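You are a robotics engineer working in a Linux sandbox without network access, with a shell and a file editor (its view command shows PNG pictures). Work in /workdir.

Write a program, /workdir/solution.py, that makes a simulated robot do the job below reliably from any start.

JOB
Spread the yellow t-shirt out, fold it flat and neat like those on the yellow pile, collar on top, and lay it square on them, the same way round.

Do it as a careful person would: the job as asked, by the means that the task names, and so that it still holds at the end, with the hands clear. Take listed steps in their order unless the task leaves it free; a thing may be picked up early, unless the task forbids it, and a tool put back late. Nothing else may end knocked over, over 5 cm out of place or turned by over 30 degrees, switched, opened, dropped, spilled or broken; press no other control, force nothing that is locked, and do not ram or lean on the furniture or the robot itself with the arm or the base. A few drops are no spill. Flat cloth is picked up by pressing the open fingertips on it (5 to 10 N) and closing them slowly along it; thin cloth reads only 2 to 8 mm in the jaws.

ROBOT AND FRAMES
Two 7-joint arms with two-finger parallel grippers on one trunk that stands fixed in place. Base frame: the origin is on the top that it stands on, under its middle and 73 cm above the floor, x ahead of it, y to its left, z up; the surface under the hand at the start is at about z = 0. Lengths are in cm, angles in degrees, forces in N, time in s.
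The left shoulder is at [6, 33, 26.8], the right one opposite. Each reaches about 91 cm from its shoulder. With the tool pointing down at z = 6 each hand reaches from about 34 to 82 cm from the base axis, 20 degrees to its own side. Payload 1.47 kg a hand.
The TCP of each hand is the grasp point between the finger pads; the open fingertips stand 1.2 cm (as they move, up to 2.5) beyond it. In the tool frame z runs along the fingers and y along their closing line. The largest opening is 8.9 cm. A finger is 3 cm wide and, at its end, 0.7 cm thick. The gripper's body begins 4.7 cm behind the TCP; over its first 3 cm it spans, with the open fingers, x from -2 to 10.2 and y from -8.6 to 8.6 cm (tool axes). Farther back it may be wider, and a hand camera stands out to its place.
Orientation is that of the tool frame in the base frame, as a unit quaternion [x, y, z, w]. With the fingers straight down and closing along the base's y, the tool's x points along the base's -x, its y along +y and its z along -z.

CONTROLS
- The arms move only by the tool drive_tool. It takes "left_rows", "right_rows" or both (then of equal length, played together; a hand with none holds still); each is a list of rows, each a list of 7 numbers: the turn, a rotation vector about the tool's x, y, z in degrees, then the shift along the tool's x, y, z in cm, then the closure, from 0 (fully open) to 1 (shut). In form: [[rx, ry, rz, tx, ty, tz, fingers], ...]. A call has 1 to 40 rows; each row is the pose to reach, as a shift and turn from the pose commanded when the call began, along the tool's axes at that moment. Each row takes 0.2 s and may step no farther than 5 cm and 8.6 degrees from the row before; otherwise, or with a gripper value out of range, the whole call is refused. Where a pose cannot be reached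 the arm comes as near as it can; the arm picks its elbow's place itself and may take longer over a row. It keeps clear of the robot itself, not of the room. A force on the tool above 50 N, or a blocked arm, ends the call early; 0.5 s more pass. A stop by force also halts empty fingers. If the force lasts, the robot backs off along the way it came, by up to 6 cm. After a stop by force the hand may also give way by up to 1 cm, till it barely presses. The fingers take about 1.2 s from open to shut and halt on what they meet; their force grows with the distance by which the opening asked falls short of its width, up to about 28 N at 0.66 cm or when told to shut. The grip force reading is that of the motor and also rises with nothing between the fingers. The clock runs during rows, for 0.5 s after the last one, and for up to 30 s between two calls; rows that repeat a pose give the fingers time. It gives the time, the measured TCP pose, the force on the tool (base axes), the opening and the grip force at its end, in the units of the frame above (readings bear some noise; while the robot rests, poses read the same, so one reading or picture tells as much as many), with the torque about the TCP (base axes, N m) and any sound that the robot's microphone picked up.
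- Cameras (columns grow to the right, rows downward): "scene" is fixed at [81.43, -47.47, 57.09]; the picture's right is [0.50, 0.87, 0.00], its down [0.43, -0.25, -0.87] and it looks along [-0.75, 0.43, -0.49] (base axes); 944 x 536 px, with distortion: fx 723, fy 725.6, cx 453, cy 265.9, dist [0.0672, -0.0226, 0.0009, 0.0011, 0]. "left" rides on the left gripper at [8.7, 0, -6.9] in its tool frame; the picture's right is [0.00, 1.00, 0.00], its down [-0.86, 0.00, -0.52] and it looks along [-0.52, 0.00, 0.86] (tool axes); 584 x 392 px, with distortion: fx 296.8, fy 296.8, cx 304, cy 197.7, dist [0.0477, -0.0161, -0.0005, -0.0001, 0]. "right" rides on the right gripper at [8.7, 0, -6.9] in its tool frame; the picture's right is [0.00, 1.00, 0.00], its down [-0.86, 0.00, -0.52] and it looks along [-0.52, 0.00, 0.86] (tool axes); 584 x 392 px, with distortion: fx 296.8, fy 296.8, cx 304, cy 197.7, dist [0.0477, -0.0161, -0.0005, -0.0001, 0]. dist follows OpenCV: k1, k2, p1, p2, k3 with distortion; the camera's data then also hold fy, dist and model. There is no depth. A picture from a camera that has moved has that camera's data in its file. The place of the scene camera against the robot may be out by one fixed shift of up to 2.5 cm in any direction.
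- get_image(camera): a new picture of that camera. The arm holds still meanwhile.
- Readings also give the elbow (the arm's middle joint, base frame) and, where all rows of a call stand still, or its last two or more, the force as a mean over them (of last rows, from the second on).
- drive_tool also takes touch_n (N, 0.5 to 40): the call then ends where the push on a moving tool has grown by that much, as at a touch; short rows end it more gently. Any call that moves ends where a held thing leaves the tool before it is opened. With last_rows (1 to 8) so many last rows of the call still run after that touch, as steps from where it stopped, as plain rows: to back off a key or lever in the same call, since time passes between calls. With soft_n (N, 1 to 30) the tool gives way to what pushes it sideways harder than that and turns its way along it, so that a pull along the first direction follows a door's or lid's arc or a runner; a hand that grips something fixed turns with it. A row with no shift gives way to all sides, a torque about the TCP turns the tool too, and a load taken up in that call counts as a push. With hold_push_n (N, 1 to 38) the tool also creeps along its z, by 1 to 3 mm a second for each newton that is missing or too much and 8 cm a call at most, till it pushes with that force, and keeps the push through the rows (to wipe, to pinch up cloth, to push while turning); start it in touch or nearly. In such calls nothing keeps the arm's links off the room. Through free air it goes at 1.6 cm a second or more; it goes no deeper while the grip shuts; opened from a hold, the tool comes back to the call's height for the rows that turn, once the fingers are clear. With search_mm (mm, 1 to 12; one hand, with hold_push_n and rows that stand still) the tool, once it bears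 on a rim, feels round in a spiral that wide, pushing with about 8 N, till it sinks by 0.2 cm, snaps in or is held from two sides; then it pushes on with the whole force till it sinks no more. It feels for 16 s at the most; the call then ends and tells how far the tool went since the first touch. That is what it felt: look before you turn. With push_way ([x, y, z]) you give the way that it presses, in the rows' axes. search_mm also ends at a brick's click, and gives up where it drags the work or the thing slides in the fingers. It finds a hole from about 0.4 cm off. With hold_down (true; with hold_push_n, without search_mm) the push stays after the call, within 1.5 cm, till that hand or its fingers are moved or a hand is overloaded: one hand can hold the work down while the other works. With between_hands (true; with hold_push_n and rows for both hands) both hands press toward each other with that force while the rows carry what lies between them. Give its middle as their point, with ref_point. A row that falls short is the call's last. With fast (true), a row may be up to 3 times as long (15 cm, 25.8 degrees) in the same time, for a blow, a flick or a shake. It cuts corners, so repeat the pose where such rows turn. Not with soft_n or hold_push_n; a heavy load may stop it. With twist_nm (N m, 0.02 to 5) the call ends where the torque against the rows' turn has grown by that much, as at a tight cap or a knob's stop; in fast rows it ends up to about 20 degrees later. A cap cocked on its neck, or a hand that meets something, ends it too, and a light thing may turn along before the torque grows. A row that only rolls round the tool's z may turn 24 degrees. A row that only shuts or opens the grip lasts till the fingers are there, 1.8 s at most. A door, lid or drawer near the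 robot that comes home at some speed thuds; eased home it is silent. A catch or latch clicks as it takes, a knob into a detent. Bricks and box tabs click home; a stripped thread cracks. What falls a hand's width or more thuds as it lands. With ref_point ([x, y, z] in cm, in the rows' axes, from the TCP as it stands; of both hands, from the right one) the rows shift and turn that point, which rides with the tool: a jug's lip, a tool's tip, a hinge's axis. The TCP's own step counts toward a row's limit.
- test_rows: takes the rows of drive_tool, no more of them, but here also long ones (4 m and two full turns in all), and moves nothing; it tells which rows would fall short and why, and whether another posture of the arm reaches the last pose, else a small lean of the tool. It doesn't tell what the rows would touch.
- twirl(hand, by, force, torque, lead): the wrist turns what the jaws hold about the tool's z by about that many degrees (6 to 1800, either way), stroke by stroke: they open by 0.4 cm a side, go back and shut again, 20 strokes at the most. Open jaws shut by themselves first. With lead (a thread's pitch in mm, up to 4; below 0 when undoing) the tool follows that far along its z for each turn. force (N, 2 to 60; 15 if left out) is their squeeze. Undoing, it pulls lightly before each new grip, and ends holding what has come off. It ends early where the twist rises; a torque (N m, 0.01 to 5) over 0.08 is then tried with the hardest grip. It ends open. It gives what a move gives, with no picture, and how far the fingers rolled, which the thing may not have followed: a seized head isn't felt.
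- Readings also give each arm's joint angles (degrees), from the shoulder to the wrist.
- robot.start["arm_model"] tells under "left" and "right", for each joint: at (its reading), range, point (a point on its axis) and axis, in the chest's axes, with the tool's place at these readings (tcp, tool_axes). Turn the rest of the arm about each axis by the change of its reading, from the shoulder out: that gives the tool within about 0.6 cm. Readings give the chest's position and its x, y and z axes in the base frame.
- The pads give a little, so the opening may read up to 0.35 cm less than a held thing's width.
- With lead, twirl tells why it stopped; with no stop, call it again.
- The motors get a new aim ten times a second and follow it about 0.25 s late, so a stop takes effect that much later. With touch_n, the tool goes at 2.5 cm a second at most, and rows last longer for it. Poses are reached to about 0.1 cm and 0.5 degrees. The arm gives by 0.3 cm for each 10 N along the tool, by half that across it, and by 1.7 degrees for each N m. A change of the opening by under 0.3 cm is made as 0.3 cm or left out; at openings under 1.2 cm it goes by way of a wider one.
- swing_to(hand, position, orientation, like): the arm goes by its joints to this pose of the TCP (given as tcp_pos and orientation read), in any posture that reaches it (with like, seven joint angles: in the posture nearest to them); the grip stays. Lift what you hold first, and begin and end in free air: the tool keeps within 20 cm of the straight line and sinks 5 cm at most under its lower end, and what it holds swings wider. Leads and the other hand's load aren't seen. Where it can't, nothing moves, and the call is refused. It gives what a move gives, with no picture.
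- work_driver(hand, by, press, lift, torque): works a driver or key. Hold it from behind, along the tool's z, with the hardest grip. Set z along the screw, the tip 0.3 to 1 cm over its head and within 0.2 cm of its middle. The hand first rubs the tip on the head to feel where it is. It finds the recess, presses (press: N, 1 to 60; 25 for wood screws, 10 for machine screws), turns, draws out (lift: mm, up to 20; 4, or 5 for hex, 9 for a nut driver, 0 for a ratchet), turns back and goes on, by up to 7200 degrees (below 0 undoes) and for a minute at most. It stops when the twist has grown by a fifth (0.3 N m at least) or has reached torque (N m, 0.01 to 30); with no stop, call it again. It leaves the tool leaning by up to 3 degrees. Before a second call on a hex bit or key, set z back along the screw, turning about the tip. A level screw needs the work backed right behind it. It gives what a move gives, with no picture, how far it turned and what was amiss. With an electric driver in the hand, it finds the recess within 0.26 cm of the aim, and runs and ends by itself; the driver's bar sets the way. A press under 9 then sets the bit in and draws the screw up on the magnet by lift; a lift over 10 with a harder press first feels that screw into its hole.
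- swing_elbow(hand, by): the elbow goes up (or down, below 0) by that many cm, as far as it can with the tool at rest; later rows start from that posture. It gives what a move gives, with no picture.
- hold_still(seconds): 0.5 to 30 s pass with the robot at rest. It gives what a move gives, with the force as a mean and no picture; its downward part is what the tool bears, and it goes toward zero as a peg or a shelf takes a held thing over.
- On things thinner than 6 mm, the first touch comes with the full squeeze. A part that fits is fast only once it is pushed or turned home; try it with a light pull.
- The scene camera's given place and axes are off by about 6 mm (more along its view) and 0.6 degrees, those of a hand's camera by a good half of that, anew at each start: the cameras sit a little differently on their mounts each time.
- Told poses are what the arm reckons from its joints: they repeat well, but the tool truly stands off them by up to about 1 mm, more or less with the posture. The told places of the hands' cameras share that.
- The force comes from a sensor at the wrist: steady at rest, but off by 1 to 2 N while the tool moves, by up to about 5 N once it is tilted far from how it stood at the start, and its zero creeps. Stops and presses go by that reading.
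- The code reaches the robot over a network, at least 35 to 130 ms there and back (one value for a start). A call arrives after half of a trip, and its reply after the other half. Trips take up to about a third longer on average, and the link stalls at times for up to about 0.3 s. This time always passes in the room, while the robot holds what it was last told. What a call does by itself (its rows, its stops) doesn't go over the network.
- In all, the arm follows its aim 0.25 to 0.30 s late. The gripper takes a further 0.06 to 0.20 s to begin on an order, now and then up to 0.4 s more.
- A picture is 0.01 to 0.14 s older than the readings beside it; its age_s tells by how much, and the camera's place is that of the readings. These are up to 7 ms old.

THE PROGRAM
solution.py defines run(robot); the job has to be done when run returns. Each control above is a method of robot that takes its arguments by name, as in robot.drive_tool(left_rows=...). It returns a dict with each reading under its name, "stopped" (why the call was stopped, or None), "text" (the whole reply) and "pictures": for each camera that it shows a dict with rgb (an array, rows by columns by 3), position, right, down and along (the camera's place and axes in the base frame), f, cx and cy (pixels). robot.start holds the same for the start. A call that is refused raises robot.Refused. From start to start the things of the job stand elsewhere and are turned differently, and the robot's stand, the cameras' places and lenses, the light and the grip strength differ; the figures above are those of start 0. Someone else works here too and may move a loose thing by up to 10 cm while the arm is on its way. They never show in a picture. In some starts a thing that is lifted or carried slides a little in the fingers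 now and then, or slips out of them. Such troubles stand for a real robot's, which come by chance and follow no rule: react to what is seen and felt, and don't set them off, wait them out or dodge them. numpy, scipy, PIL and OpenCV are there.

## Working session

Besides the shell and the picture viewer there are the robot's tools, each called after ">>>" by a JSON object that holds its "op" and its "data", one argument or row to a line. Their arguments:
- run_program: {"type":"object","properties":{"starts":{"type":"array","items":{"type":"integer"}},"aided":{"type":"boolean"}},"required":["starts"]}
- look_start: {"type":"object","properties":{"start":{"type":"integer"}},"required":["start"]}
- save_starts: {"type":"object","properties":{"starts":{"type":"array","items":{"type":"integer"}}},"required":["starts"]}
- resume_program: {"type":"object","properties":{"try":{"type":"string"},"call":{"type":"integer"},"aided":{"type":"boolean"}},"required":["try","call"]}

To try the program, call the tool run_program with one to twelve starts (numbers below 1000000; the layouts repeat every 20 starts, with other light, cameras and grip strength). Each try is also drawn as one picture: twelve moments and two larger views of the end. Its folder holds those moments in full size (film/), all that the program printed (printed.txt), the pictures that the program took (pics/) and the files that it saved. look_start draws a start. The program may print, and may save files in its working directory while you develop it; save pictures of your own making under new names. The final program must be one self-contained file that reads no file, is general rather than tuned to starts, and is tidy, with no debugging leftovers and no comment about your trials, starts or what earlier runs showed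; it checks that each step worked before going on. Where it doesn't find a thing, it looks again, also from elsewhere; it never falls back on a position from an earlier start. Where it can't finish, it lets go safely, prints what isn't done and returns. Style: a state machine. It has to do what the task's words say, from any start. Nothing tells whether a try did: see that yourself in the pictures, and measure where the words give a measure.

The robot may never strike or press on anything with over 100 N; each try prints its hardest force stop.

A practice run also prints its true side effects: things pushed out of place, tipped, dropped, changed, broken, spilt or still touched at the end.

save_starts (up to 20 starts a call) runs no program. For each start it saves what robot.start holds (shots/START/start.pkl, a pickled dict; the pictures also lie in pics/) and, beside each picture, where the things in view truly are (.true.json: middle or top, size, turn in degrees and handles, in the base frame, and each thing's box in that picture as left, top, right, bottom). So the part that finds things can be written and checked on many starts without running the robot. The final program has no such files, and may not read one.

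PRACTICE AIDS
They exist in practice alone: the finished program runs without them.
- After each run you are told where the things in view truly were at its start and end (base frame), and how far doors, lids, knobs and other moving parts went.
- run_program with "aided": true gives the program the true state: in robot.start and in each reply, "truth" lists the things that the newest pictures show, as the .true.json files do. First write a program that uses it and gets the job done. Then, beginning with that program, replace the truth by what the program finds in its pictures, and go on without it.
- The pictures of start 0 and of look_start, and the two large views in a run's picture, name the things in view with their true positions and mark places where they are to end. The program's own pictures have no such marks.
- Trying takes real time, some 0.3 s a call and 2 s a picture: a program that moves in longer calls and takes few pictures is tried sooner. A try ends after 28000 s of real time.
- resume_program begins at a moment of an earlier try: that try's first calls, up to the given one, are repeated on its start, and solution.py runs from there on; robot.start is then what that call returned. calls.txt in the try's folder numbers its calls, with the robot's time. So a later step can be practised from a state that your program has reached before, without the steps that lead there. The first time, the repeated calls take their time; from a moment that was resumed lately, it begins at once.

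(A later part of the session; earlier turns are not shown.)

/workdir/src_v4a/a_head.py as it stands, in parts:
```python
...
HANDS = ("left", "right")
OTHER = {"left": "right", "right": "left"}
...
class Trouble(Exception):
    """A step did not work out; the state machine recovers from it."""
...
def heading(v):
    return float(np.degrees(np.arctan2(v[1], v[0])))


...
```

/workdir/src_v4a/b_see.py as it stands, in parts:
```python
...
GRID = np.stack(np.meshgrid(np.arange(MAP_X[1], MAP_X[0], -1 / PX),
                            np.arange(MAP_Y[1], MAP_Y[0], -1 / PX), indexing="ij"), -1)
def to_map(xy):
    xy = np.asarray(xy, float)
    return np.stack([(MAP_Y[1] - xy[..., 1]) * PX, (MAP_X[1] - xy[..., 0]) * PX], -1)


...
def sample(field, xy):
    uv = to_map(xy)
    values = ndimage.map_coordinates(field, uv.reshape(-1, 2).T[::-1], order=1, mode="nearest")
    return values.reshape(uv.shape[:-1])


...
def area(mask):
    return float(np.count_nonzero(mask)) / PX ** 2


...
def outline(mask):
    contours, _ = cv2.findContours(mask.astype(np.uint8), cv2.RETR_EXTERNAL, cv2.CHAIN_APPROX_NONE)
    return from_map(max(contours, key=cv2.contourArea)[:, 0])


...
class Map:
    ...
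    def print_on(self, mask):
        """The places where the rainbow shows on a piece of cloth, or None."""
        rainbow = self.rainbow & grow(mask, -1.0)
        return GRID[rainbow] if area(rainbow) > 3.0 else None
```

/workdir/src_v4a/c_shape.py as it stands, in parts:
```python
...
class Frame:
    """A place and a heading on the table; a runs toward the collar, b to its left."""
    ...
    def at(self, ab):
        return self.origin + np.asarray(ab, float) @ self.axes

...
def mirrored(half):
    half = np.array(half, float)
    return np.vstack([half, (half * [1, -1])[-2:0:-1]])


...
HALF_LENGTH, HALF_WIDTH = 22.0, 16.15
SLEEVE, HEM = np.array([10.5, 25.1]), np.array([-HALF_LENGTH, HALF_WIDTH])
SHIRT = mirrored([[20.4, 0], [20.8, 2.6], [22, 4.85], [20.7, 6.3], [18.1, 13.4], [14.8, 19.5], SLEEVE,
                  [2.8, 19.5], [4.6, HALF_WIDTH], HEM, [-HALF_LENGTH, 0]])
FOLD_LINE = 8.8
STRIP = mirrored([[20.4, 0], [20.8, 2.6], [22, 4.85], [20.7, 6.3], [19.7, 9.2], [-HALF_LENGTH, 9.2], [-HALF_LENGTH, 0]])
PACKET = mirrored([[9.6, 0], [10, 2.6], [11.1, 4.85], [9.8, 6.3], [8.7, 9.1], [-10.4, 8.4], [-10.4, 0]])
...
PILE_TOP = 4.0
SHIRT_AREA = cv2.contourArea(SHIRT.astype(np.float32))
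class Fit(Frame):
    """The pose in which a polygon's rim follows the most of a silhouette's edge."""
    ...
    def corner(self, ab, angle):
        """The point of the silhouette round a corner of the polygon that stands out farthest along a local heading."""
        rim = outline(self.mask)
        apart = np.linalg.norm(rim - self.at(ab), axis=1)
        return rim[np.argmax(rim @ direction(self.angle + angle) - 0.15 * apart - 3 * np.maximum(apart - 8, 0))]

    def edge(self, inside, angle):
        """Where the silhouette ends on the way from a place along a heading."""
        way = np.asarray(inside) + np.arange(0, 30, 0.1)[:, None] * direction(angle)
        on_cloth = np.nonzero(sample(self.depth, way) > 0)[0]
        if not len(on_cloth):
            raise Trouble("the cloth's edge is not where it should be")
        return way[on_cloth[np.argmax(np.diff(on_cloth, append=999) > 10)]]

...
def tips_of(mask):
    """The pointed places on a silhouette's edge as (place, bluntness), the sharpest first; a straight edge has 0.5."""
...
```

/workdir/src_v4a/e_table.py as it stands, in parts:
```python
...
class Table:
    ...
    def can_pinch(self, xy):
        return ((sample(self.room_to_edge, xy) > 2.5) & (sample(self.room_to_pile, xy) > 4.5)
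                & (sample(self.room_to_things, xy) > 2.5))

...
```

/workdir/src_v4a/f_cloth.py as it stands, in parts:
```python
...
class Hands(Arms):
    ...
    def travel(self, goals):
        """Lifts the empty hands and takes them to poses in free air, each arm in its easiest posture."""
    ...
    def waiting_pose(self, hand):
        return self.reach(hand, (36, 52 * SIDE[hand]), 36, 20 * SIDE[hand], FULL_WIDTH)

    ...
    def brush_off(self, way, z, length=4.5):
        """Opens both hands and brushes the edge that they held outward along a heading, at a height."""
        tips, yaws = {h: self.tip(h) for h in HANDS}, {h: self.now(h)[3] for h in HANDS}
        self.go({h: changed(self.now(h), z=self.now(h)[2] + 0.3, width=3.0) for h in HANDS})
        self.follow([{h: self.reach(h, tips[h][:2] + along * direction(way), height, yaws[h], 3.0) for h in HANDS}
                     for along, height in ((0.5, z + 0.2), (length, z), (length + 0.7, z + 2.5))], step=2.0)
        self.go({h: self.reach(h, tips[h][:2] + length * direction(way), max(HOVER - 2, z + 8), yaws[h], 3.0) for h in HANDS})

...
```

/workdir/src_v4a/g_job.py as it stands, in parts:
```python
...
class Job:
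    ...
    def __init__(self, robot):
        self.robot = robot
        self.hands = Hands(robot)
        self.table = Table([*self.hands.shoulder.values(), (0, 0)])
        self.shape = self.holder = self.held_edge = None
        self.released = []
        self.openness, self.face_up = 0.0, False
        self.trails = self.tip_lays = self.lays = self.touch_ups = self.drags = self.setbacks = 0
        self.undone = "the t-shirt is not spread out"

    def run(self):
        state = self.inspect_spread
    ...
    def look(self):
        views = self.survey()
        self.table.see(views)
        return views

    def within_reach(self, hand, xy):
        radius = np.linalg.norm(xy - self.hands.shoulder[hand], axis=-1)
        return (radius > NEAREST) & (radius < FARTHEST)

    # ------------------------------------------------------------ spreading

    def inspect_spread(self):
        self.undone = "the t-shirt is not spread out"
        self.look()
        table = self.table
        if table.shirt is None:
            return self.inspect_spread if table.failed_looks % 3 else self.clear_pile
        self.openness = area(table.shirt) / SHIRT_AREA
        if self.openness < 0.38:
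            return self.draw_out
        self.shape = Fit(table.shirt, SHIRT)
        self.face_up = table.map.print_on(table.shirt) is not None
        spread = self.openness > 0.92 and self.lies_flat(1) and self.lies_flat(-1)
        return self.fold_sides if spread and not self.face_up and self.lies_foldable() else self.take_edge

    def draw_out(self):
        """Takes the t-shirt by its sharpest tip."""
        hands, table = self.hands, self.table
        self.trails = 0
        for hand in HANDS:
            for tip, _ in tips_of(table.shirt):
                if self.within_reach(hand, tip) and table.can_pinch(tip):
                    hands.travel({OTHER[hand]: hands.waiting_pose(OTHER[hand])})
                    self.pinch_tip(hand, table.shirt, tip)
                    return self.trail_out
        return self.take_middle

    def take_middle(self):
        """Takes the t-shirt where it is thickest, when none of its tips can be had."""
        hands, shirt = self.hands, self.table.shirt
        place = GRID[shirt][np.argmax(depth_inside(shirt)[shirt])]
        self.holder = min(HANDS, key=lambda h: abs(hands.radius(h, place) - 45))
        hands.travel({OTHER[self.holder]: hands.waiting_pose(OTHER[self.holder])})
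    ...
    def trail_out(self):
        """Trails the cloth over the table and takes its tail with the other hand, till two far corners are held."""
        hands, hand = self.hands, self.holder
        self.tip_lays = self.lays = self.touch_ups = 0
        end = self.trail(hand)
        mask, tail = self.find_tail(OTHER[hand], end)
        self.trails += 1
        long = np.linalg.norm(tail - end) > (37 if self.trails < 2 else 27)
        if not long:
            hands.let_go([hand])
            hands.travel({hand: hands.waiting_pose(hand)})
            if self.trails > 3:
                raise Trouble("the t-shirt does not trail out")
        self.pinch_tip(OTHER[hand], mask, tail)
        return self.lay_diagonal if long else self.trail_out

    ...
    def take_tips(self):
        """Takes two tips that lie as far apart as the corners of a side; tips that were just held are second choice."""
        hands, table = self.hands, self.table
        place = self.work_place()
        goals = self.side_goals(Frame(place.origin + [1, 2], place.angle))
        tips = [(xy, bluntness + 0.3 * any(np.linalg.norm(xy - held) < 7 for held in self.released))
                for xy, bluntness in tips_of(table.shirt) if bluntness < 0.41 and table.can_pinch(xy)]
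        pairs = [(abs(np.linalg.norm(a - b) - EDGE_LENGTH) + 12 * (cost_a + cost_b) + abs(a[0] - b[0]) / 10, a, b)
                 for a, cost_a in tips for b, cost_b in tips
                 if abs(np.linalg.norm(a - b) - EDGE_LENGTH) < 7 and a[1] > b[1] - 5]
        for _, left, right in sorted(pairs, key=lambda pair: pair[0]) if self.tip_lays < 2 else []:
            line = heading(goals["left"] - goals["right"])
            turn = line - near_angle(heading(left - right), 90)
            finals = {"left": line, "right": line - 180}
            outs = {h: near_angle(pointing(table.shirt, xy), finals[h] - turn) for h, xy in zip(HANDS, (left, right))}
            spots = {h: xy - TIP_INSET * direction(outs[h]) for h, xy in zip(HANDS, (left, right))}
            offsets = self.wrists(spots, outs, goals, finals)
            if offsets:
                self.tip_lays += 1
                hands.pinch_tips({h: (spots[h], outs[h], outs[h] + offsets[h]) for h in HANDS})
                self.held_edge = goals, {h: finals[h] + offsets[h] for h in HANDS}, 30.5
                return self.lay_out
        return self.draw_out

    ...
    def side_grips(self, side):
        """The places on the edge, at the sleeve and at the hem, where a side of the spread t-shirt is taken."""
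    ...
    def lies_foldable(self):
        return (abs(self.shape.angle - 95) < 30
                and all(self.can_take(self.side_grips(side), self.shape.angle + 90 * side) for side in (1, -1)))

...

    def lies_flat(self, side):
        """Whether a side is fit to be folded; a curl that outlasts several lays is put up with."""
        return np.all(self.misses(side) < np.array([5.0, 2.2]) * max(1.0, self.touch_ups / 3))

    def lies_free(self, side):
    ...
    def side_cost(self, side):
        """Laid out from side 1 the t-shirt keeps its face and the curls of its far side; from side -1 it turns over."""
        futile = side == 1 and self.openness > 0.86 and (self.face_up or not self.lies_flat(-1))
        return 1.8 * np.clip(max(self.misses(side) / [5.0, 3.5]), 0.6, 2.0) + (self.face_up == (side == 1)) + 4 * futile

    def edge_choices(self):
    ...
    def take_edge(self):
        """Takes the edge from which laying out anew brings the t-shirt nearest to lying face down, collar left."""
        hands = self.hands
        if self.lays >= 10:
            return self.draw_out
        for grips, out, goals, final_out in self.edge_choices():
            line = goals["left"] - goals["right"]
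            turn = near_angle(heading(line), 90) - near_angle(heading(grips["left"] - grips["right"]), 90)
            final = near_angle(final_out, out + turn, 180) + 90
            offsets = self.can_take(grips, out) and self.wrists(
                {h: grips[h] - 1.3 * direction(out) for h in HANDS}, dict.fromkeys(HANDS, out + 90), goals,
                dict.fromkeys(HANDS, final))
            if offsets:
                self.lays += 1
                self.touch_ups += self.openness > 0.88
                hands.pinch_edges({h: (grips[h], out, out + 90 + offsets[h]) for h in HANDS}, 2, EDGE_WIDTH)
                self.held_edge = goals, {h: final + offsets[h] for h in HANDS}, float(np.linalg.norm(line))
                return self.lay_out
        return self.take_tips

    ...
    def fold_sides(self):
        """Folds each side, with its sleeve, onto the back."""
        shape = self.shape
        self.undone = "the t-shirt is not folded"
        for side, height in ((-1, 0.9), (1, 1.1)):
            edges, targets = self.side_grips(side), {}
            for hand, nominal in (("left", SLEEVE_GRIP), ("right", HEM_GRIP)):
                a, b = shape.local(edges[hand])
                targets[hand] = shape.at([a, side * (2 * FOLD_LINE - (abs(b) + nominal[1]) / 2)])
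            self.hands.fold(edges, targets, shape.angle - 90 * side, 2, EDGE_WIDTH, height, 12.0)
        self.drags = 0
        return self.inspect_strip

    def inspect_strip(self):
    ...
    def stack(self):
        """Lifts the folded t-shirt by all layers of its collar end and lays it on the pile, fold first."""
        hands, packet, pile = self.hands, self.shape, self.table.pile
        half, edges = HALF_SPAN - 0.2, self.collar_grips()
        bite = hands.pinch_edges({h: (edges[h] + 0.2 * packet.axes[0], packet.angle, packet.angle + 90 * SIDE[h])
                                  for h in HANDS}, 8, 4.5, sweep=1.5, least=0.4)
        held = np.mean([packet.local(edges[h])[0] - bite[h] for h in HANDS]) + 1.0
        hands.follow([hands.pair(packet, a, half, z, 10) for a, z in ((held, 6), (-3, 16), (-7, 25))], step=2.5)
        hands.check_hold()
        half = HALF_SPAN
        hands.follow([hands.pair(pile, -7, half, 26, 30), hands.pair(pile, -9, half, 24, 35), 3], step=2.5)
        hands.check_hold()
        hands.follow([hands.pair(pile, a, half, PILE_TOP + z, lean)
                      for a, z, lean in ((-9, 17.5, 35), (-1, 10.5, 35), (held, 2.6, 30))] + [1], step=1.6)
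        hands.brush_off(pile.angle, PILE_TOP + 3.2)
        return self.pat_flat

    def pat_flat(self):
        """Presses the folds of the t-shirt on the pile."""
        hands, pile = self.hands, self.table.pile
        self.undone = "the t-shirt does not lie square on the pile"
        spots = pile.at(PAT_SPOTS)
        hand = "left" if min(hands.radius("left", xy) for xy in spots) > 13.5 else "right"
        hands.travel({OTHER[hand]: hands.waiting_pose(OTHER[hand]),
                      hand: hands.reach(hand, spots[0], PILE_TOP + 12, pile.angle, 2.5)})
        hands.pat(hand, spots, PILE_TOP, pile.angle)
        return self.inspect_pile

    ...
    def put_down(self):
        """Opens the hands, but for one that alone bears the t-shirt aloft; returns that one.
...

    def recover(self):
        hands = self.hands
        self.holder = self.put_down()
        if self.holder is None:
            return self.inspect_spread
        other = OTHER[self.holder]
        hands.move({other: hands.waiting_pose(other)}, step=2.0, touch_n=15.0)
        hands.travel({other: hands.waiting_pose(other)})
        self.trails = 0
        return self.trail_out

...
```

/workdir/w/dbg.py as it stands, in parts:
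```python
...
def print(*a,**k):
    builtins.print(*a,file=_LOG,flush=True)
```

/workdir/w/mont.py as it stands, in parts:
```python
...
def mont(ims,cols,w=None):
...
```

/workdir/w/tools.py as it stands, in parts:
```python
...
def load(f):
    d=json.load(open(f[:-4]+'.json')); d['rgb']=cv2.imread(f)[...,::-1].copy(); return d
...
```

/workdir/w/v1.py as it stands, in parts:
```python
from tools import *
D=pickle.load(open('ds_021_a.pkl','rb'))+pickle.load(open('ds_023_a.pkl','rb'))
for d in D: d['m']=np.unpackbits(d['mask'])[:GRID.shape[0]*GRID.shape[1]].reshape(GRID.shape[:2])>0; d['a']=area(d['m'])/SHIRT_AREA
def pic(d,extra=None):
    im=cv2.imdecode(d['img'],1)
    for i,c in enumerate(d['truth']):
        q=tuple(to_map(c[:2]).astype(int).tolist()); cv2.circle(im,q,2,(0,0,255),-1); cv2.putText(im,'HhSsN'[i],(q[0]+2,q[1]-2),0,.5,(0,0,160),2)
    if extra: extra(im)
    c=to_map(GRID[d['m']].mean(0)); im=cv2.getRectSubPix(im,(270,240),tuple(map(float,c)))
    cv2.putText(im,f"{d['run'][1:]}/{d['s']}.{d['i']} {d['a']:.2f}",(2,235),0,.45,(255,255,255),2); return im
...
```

```bash
cd /workdir/w; cat > v10.py <<'E'
from v1 import *
D+=[d for d in pickle.load(open('ds_024_a.pkl','rb'))]
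for d in D:
    if 'm' not in d: d['m']=np.unpackbits(d['mask'])[:GRID.shape[0]*GRID.shape[1]].reshape(GRID.shape[:2])>0; d['a']=area(d['m'])/SHIRT_AREA
R=[]
for d in D:
    if d['a']<.86: continue
    F=Fit(d['m'],SHIRT)
    def misses(side):
        flip=np.array([1,side]); return [np.linalg.norm(F.corner(ab*flip,out*side)-F.at(ab*flip)) for ab,out in ((SLEEVE,82),(HEM,135))]
    tips=[float(sample(F.depth,F.at([22,4.85*s]))) for s in (1,-1)]
    R.append(dict(d,origin=F.origin,angle=F.angle,miss=misses(1)+misses(-1),tips=tips,share=F.share))
pickle.dump(R,open('v10.pkl','wb'))
for r in R: print(r['run'],r['s'],r['i'],'%.2f'%r['a'],'u' if r['up'] else 'd',round(r['angle']),np.round(r['miss'],1),np.round(r['tips'],1),'%.2f'%r['share'])
E
time python3 v10.py
```

```text
021 0 3 0.89 d 79 [1.  6.5 0.6 6.4] [-1.1  0.2] 0.63
021 0 4 0.99 d 91 [0.5 1.2 0.8 4.7] [-1.1 -0.5] 0.84
021 0 5 0.99 d 90 [1.  1.3 0.5 3.9] [-1.3 -0.7] 0.84
021 0 6 0.99 d 90 [1.  1.3 0.7 3.4] [-1.4 -0.8] 0.87
021 0 7 0.99 d 90 [1.4 1.4 0.7 3.3] [-1.3 -0.5] 0.89
021 1 2 0.91 d 85 [3.5 4.4 0.5 3. ] [-2.9 -0.9] 0.55
021 1 3 0.93 d 86 [0.9 2.8 0.4 4.8] [-0.5  0. ] 0.71
021 1 4 0.97 u 97 [0.1 0.9 4.1 8. ] [-0.4 -1.2] 0.69
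021 1 5 0.95 u 96 [0.1 0.9 2.2 4.8] [-0.2 -0.8] 0.69
021 1 6 0.96 u 96 [0.4 1.3 2.  7.9] [-0.1 -0.5] 0.70
021 1 7 0.97 u 95 [0.3 0.9 1.3 4.3] [-0.  -0.2] 0.82
021 1 8 0.99 u 92 [0.7 0.4 6.  8. ] [-0.5 -0.4] 0.79
021 1 9 0.99 u 92 [0.6 0.5 7.8 8. ] [-0.4 -0.3] 0.82
021 1 10 0.97 u 92 [0.5 0.5 0.9 6.9] [-0.4 -0.4] 0.86
021 1 11 0.97 u 104 [0.7 0.5 2.2 8. ] [ 0.3 -0.5] 0.74
021 2 2 0.90 u 17 [8.  0.9 5.8 0.3] [-0.1 -0.1] 0.67
021 2 3 0.95 u 100 [6.1 1.1 2.  0. ] [-0.7 -0.3] 0.82
021 2 4 1.04 d 92 [1.3 0.5 0.6 1. ] [-0.3  0.2] 0.88
021 2 5 1.03 d 93 [0.2 0.3 0.5 0.9] [0.3 0.3] 0.97
021 3 7 0.89 u -54 [1.2 5.  0.9 1.8] [-0.1 -0.8] 0.48
021 3 8 0.92 u 16 [7.8 0.6 5.9 0.5] [-1.4  0. ] 0.70
021 4 5 0.87 u 105 [1.2 1.1 2.8 6.4] [-2.3 -0.7] 0.44
021 4 6 0.95 u 104 [0.8 1.5 1.7 3.8] [-1.7 -0.3] 0.64
021 5 4 0.88 d 90 [2.  2.8 0.3 4.5] [-0.7 -0.9] 0.47
021 5 5 0.90 d 88 [2.8 3.7 0.6 1.3] [-2.3 -1.5] 0.56
021 5 6 0.92 d 88 [1.2 1.1 0.8 4.2] [-0.8 -0.8] 0.66
021 5 7 0.91 d 89 [1.  2.2 0.8 3.8] [-1.  -0.9] 0.57
021 5 8 0.91 d 88 [1.9 3.8 0.6 1.1] [-2.  -1.4] 0.57
021 5 9 0.94 d 88 [1.  1.2 0.7 3.1] [-0.7 -0.7] 0.70
021 5 10 0.94 d 87 [1.  2.3 0.7 2.6] [-0.7 -0.5] 0.74
021 6 3 0.92 u -67 [1.6 3.4 4.6 2.5] [ 0.5 -0.6] 0.61
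021 6 4 0.91 u 14 [7.7 0.5 7.8 0.8] [-0.5 -0.7] 0.71
021 6 5 0.91 u 94 [6.2 4.6 1.  7.8] [-0.5 -0.1] 0.56
021 6 6 1.01 d 91 [0.2 0.6 1.6 1.6] [-0.4  0.1] 0.93
021 8 3 0.96 d 85 [0.4 2.1 1.1 1.3] [-1.5 -0.2] 0.82
021 8 4 0.97 d 86 [0.3 2.1 0.8 1.3] [-1.1 -0.5] 0.89
021 8 5 0.96 d 88 [1.  1.8 1.6 2.6] [-1.2 -0.8] 0.83
021 8 6 0.94 d 89 [1.3 1.3 0.7 5.7] [-1.2 -0.8] 0.78
021 8 7 0.94 d 88 [0.7 1.4 1.1 4.3] [-1.5 -1.1] 0.75
021 8 8 0.95 d 89 [1.3 1.1 0.3 4.2] [-1.8 -1.4] 0.75
021 8 9 0.94 d 89 [1.5 1.9 0.8 4.5] [-0.9 -0.7] 0.63
021 10 3 0.89 d 79 [1.  6.2 1.  5.4] [-0.7  0.2] 0.60
021 10 4 0.88 d 4 [4.9 4.1 6.3 5.7] [-0.4  0. ] 0.53
021 10 5 0.91 d 92 [2.3 4.1 0.4 6.3] [-0.7 -0.1] 0.64
021 10 6 0.90 d 91 [1.8 4.8 0.8 5. ] [-0.5  0.1] 0.63
021 10 7 0.92 d 87 [2.2 3.7 0.8 5.9] [-0.4  0.1] 0.67
021 10 8 0.94 d 86 [1.3 4.2 0.3 5.6] [-0.7 -0.1] 0.70
021 10 9 0.94 d 84 [1.  2.8 0.2 5.9] [-0.5 -0.2] 0.72
021 10 10 0.92 u 83 [0.4 5.9 2.3 7. ] [ 0.1 -0.4] 0.60
021 10 11 0.92 u 83 [0.8 5.6 1.7 6.7] [ 0.  -0.4] 0.58
021 10 12 0.92 u 83 [0.2 5.8 2.  6.9] [-0.1 -0.4] 0.60
021 10 13 0.92 u 83 [0.4 6.2 1.7 7.1] [ 0.1 -0.1] 0.58
021 13 4 0.88 d 97 [4.7 1.4 0.3 5.8] [-0.6 -0.4] 0.52
021 13 5 0.90 d 101 [5.  3.5 0.1 1. ] [-0.4 -0.1] 0.57
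021 13 6 0.91 d 106 [5.5 2.5 0.3 1.7] [-0.5 -0.2] 0.69
021 13 7 0.95 d 96 [2.6 1.1 0.9 0.9] [-2. -1.] 0.75
021 13 8 0.94 d 100 [4.2 1.9 0.5 1. ] [-0.6 -0.1] 0.78
021 13 9 0.94 d 104 [4.1 1.4 0.6 1. ] [-0.8 -0.5] 0.82
021 15 3 0.91 d 91 [2.3 0.6 0.4 3.7] [-2.9 -1.4] 0.64
021 15 4 0.95 d 93 [2.6 1.8 0.3 0.7] [-0.4 -0.1] 0.75
021 15 5 0.96 d 96 [2.4 1.  0.3 0.7] [-0.3 -0. ] 0.86
023 0 5 0.87 u 97 [0.8 0.7 0.9 5.3] [-2.6 -1.5] 0.48
023 0 6 1.01 d 97 [1.1 1.4 0.2 0.5] [-0.3 -0.3] 0.89
023 1 6 0.90 d 98 [0.9 4.9 3.2 7.4] [-0.4 -1. ] 0.51
023 1 7 0.92 d 95 [0.5 4.8 1.2 4.5] [-0.4 -0.6] 0.59
023 1 14 0.92 d 110 [4.5 3.3 0.2 1.3] [-0.2 -0.9] 0.67
023 1 15 0.99 d 101 [0.4 1.1 1.1 0.3] [-0.  -0.9] 0.91
023 3 3 0.90 d 102 [0.5 1.8 0.9 5.4] [-1.5 -0.6] 0.67
023 3 4 0.95 d 102 [0.4 1.5 0.8 3.9] [-1.2 -0.4] 0.76
023 3 5 0.96 d 103 [0.6 1.4 0.7 3.3] [-1.1 -0.6] 0.87
023 4 5 0.97 d 104 [1.  1.  4.8 1.1] [-0.7  0. ] 0.89
023 7 5 0.97 u 96 [0.2 2.2 0.2 2.1] [-0.6 -0.9] 0.87
023 7 6 0.98 d 98 [0.7 1.2 0.9 1.5] [-0.9 -0.9] 0.93
023 8 2 0.95 d 99 [0.6 0.3 0.9 3.5] [-0.4 -1. ] 0.79
023 8 3 0.96 d 100 [0.7 0.3 0.4 3.1] [-0.7 -1. ] 0.82
023 8 14 0.99 d 97 [0.2 0.8 1.4 0.1] [-0.7 -1. ] 0.94
023 9 3 0.95 u 108 [2.3 1.  1.4 1. ] [-1.1 -2. ] 0.79
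023 9 4 0.99 d 105 [1.  0.5 3.2 0.7] [-1.8 -0.7] 0.80
023 11 2 0.95 d 99 [0.7 0.6 0.4 5.1] [-0.3 -0.3] 0.73
023 11 3 0.96 d 97 [1.1 1.2 0.7 4.6] [ 0.1 -0.9] 0.74
023 11 4 0.96 d 98 [0.5 0.9 1.  4. ] [ 0.1 -1.4] 0.69
023 12 12 0.96 d 98 [0.4 1.1 0.2 2.3] [-0.8 -0.2] 0.81
023 14 3 0.89 d -62 [ 1.8 10.6  1.9  2.6] [-1.  -0.3] 0.66
023 14 5 0.97 u 91 [0.5 1.8 1.1 2.2] [-0.  -0.5] 0.81
023 14 6 0.99 d 90 [0.8 0.9 1.6 0.5] [-1.4 -1.1] 0.79
023 15 3 0.97 d 93 [0.1 0.7 1.3 3. ] [-1.1 -0.1] 0.66
023 15 6 0.92 u -56 [1.  3.2 1.1 2. ] [-0.8 -1.1] 0.59
023 15 9 0.99 d 96 [0.6 0.5 2.9 4.9] [-0.3 -1.2] 0.83
023 15 10 1.01 d 94 [0.5 0.3 1.8 4.9] [-0.6 -1.3] 0.80
023 17 7 0.91 u 95 [0.5 7.  0.7 4.7] [-1.3 -0.1] 0.60
023 17 8 0.99 d 101 [0.2 1.  1.7 1.5] [-0.2 -0.8] 0.84
024 3 7 0.96 d 111 [1.9 0.6 1.9 0.3] [-1.4 -2. ] 0.74
024 4 6 0.95 d 107 [0.3 0.9 0.4 1.5] [-3.  -4.3] 0.74
024 7 5 0.91 d 94 [1.2 4.3 2.6 3.5] [-1.1 -1.1] 0.61
024 7 6 0.96 d 97 [0.8 1.1 3.6 1.5] [-1.8 -1.7] 0.78
024 8 3 0.93 d 99 [0.7 1.  0.9 3.4] [-0.4 -1. ] 0.70
024 8 4 0.94 d 98 [0.2 1.  0.5 2.9] [-1.1 -1.2] 0.78
024 8 12 0.90 u 96 [0.6 0.5 0.1 3.1] [-5.7 -2.6] 0.63
024 8 13 0.95 d 98 [1.  1.  4.8 1.3] [-0.3 -1.4] 0.74
024 13 5 0.95 u 98 [0.3 0.8 0.3 1.4] [-4.6 -1.8] 0.79
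024 13 6 1.01 d 96 [0.2 0.9 0.7 0.5] [-0.3 -0.3] 0.95
024 14 2 0.96 d 92 [0.7 0.9 1.6 4. ] [-1.2 -1.2] 0.74
024 14 3 0.96 d 93 [0.4 1.1 0.4 4.6] [-0.5 -0.4] 0.77
024 14 4 0.97 d 93 [1.9 1.  0.2 3.8] [-0.7 -0.3] 0.79
024 15 8 0.98 d 89 [0.5 1.2 0.2 3.5] [ 0.1 -0.5] 0.83
024 15 9 1.01 d 93 [0.7 0.5 0.9 2.1] [-0.  -0.6] 0.90
real	1m1.344s
user	1m1.259s
sys	0m0.339s
```

```bash
cd /workdir/w; cat > v11.py <<'E'
from v1 import *
R=pickle.load(open('v10.pkl','rb'))
sel=[r for r in R if r['a']>.94 and min(r['tips'])<-1.05]
ims=[]
for r in sel:
    F=Frame(r['origin'],r['angle'])
    def ex(im):
        cv2.polylines(im,[to_map(F.at(SHIRT)).astype(np.int32)],True,(0,100,0),1)
    im=cv2.imdecode(r['img'],1)
    im=cv2.resize(im,None,fx=3,fy=3,interpolation=cv2.INTER_CUBIC)
    cv2.polylines(im,[(to_map(F.at(SHIRT))*3+1).astype(np.int32)],True,(0,100,0),1)
    im=cv2.getRectSubPix(im,(260,420),tuple(map(float,3*to_map(F.at([16,0])))))
    cv2.putText(im,f"{r['run'][1:]}/{r['s']}.{r['i']} {np.round(r['tips'],1)}",(2,410),0,.55,(255,255,255),2); ims.append(im)
print(len(ims)); cv2.imwrite('m.png',mont(ims,8,240))
E
python3 v11.py
```

```text
29
```

View /workdir/w/m.png

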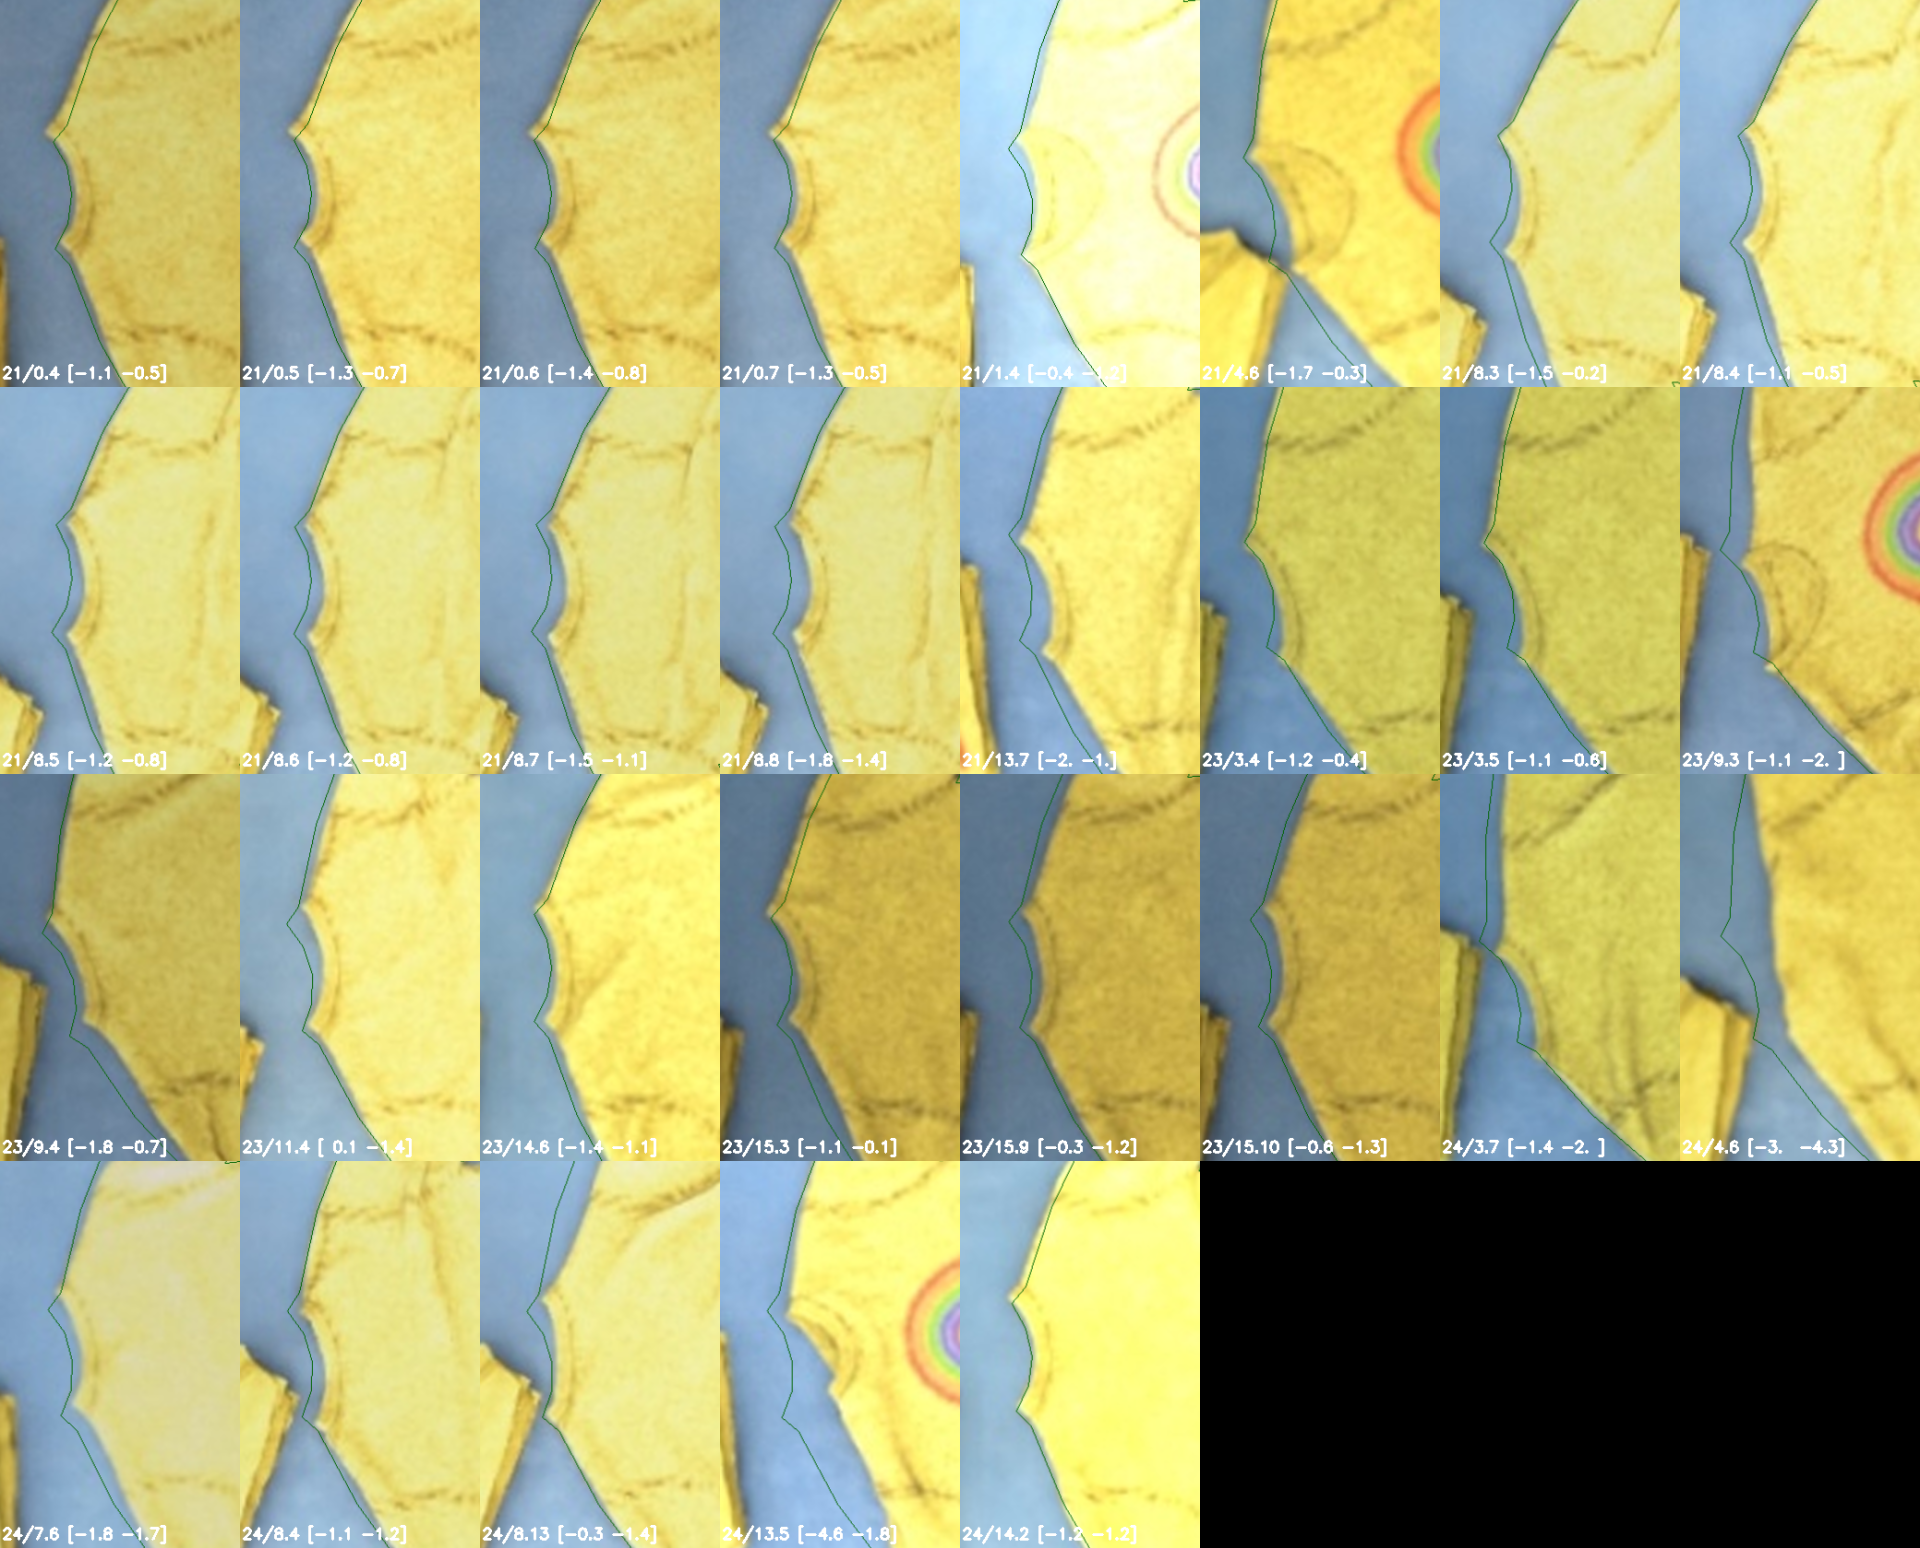

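```bash
cd /workdir; cat > w/ed1.py <<'E'
import re
def sub(f,a,b,n=1):
    s=open(f).read(); assert s.count(a)>=1,(f,a); assert n==0 or s.count(a)==n,(f,a,s.count(a)); open(f,'w').write(s.replace(a,b))
c='src/c_shape.py'; g='src/g_job.py'
sub(c,'''        """Where the silhouette ends on the way from a place along a heading."""
''','''        """Where the silhouette ends on the way from a place along a heading; if the way misses it, its nearest point."""
''')
sub(c,'''            raise Trouble("the cloth's edge is not where it should be")
''','''            return min(outline(self.mask), key=lambda xy: np.linalg.norm(xy - inside))
''')
sub(c,'''SLEEVE, HEM = np.array([10.5, 25.1]), np.array([-HALF_LENGTH, HALF_WIDTH])
SHIRT = mirrored([[20.4, 0], [20.8, 2.6], [22, 4.85], [20.7, 6.3],''','''COLLAR, SLEEVE, HEM = np.array([[HALF_LENGTH, 4.85], [10.5, 25.1], [-HALF_LENGTH, HALF_WIDTH]])
SHIRT = mirrored([[20.4, 0], [20.8, 2.6], COLLAR, [20.7, 6.3],''')
sub(c,'''STRIP = mirrored([[20.4, 0], [20.8, 2.6], [22, 4.85],''','''STRIP = mirrored([[20.4, 0], [20.8, 2.6], COLLAR,''')
sub(g,'''        self.released = []
        self.openness, self.face_up = 0.0, False
        self.trails = self.tip_lays = self.lays = self.touch_ups = self.drags = self.setbacks = 0
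''','''        self.last_grips, self.progress = [], []
        self.openness, self.face_up = 0.0, False
        self.trails = self.tip_lays = self.drags = self.setbacks = 0
        self.resume = self.inspect_spread
''')
sub(g,'''    # ------------------------------------------------------------ spreading

    def inspect_spread(self):
        self.undone = "the t-shirt is not spread out"
        self.look()
''','''    def just_held(self, xy):
        return any(np.linalg.norm(xy - grip) < 7 for grip in self.last_grips)

    # ------------------------------------------------------------ spreading

    def inspect_spread(self):
        self.undone = "the t-shirt is not spread out"
        self.look()
''')
sub(g,'''        if self.openness < 0.38:
            return self.draw_out
        self.shape = Fit(table.shirt, SHIRT)
        self.face_up = table.map.print_on(table.shirt) is not None
        spread = self.openness > 0.92 and self.lies_flat(1) and self.lies_flat(-1)
        return self.fold_sides if spread and not self.face_up and self.lies_foldable() else self.take_edge

    def draw_out(self):
        """Takes the t-shirt by its sharpest tip."""
        hands, table = self.hands, self.table
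        self.trails = 0
        for hand in HANDS:
            for tip, _ in tips_of(table.shirt):
                if self.within_reach(hand, tip) and table.can_pinch(tip):
                    hands.travel({OTHER[hand]: hands.waiting_pose(OTHER[hand])})
''','''        if self.openness < 0.38:
            return self.draw_out
        self.progress.append(self.openness)
        self.shape = Fit(table.shirt, SHIRT)
        self.face_up = table.map.print_on(table.shirt) is not None
        if not self.face_up and self.lies_flat() and self.lies_foldable():
            return self.fold_sides
        return self.draw_out if self.stalled() else self.take_edge

    def stalled(self):
        """Whether laying the t-shirt out again and again opens it no further."""
        earlier, recent = self.progress[:-3], self.progress[-3:]
        return len(earlier) >= 9 or max(recent) < min(0.9, max(earlier, default=0.0) + 0.03)

    def draw_out(self):
        """Takes the t-shirt by its sharpest tip, leaving out those that were just held."""
        hands, table = self.hands, self.table
        self.trails = 0
        for hand in HANDS:
            for tip, _ in tips_of(table.shirt):
                if self.within_reach(hand, tip) and table.can_pinch(tip) and not self.just_held(tip):
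                    self.last_grips = [tip]
                    hands.travel({OTHER[hand]: hands.waiting_pose(OTHER[hand])})
''')
sub(g,'''        self.tip_lays = self.lays = self.touch_ups = 0
''','''        self.undone = "the t-shirt is not spread out"
        self.tip_lays, self.progress, self.resume = 0, [], self.inspect_spread
''')
sub(g,'self.released = [','self.last_grips = [',2)
sub(g,'''bluntness + 0.3 * any(np.linalg.norm(xy - held) < 7 for held in self.released))''','''bluntness + 0.3 * self.just_held(xy))''')
sub(g,'''    def lies_flat(self, side):
        """Whether a side is fit to be folded; a curl that outlasts several lays is put up with."""
        return np.all(self.misses(side) < np.array([5.0, 2.2]) * max(1.0, self.touch_ups / 3))
''','''    def lies_flat(self):
        """Whether sleeves, hem corners and collar lie open; a curl that outlasts many lays is put up with."""
        shape = self.shape
        slack = max(1.0, np.count_nonzero(np.greater(self.progress[:-1], 0.88)) / 4)
        return self.openness > 0.92 and all(np.all(self.misses(side) < slack * np.array([5.0, 2.2]))
                                            and sample(shape.depth, shape.at(COLLAR * [1, side])) > -2.5 for side in (1, -1))
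''')
sub(g,'''        """Laid out from side 1 the t-shirt keeps its face and the curls of its far side; from side -1 it turns over."""
        futile = side == 1 and self.openness > 0.86 and (self.face_up or not self.lies_flat(-1))
        return 1.8 * np.clip(max(self.misses(side) / [5.0, 3.5]), 0.6, 2.0) + (self.face_up == (side == 1)) + 4 * futile
''','''        """Laid out from side 1 the t-shirt keeps its face, from side -1 it turns over; from the same grips it keeps its curls."""
        flaw = np.clip(max(self.misses(side) / [5.0, 3.5]), 0.6, 3.0)
        return 1.8 * flaw + (self.face_up == (side == 1)) + 1.7 * sum(map(self.just_held, self.side_grips(side).values()))
''')
sub(g,'''        if self.lays >= 10:
            return self.draw_out
''','')
sub(g,'''                self.lays += 1
                self.touch_ups += self.openness > 0.88
''','''                self.last_grips = list(grips.values())
''')
sub(g,'''        self.drags = 0
        return self.inspect_strip
''','''        self.drags, self.resume = 0, self.inspect_strip
        return self.inspect_strip
''')
sub(g,'''        self.drags = 0
        return self.inspect_packet
''','''        self.drags, self.resume = 0, self.inspect_packet
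        return self.inspect_packet
''')
sub(g,'''        hands.brush_off(pile.angle, PILE_TOP + 3.2)
        return self.pat_flat
''','''        self.undone, self.resume = "the t-shirt does not lie square on the pile", self.inspect_pile
        hands.brush_off(pile.angle, PILE_TOP + 3.2)
        return self.pat_flat
''')
sub(g,'''        self.undone = "the t-shirt does not lie square on the pile"
        spots''','''        spots''')
sub(g,'''    def recover(self):
        hands = self.hands
        self.holder = self.put_down()
        if self.holder is None:
            return self.inspect_spread
''','''    def recover(self):
        """Looks again at the stage that was reached; after a second setback there, starts over."""
        hands = self.hands
        state, self.resume = self.resume, self.inspect_spread
        self.holder = self.put_down()
        if self.holder is None:
            return state
''')
E
python3 w/ed1.py; grep -n 'released\|touch_ups\|self.lays' src/*; cat runs/024_start14/log.txt | grep -E '^>>|^==' | head -60
```

```text
>> inspect_spread t=0
== area 0.21 pile [30.1 37.6] 2
>> draw_out t=4
>> trail_out t=23
>> trail_out t=48
>> lay_diagonal t=71
>> inspect_spread t=91
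== area 0.77 pile [30.1 37.7] 3
>> take_edge t=96
>> lay_out t=126
== goals {'left': [17.5, 11.1], 'right': [28.7, -18.2]}
>> inspect_spread t=142
== area 0.96 pile [30.1 37.7] 3
>> take_edge t=145
>> lay_out t=165
== goals {'left': [17.5, 11.1], 'right': [28.7, -18.2]}
>> inspect_spread t=179
== area 0.96 pile [30.1 37.7] 1
>> take_edge t=181
>> lay_out t=205
== goals {'left': [17.5, 11.1], 'right': [28.7, -18.2]}
>> inspect_spread t=219
== area 0.97 pile [30.1 37.6] 2
>> fold_sides t=221
>> inspect_strip t=258
== fit [41.2  2.3] 93 share 0.85 excess [0.0, 0.0, 0.0, 0.0] lack [4.0, 0.0, 0.0] w [17.7 18.6 16.9 15.6] pile [30.1 37.6] 3
>> turn_strip t=260
>> inspect_strip t=281
== fit [39.5 -4.6] 173 share 0.89 excess [0.0, 0.0, 0.0, 0.0] lack [1.0625, 0.0, 0.0] w [17.8 18.3 17.7 17.3] pile [30.1 37.6] 3
>> fold_in_half t=288
>> inspect_packet t=312
== fit [48.7 -5.7] -7 share 0.78 excess [7.6875, 3.75, 1.0, 0.0] lack [0.0, 0.0, 0.0] w [18.5 18.1 17.5] pile [30.1 37.6] 3
>> stack t=317
>> inspect_pile t=353
== fit [29.8 37.7] -7 share 0.51 excess [25.375, 14.0625, 6.125, 2.1875] lack [0.0, 0.0, 0.0] w [20.8 19.6 19.6] pile [30.1 37.6] 3
>> pat
```

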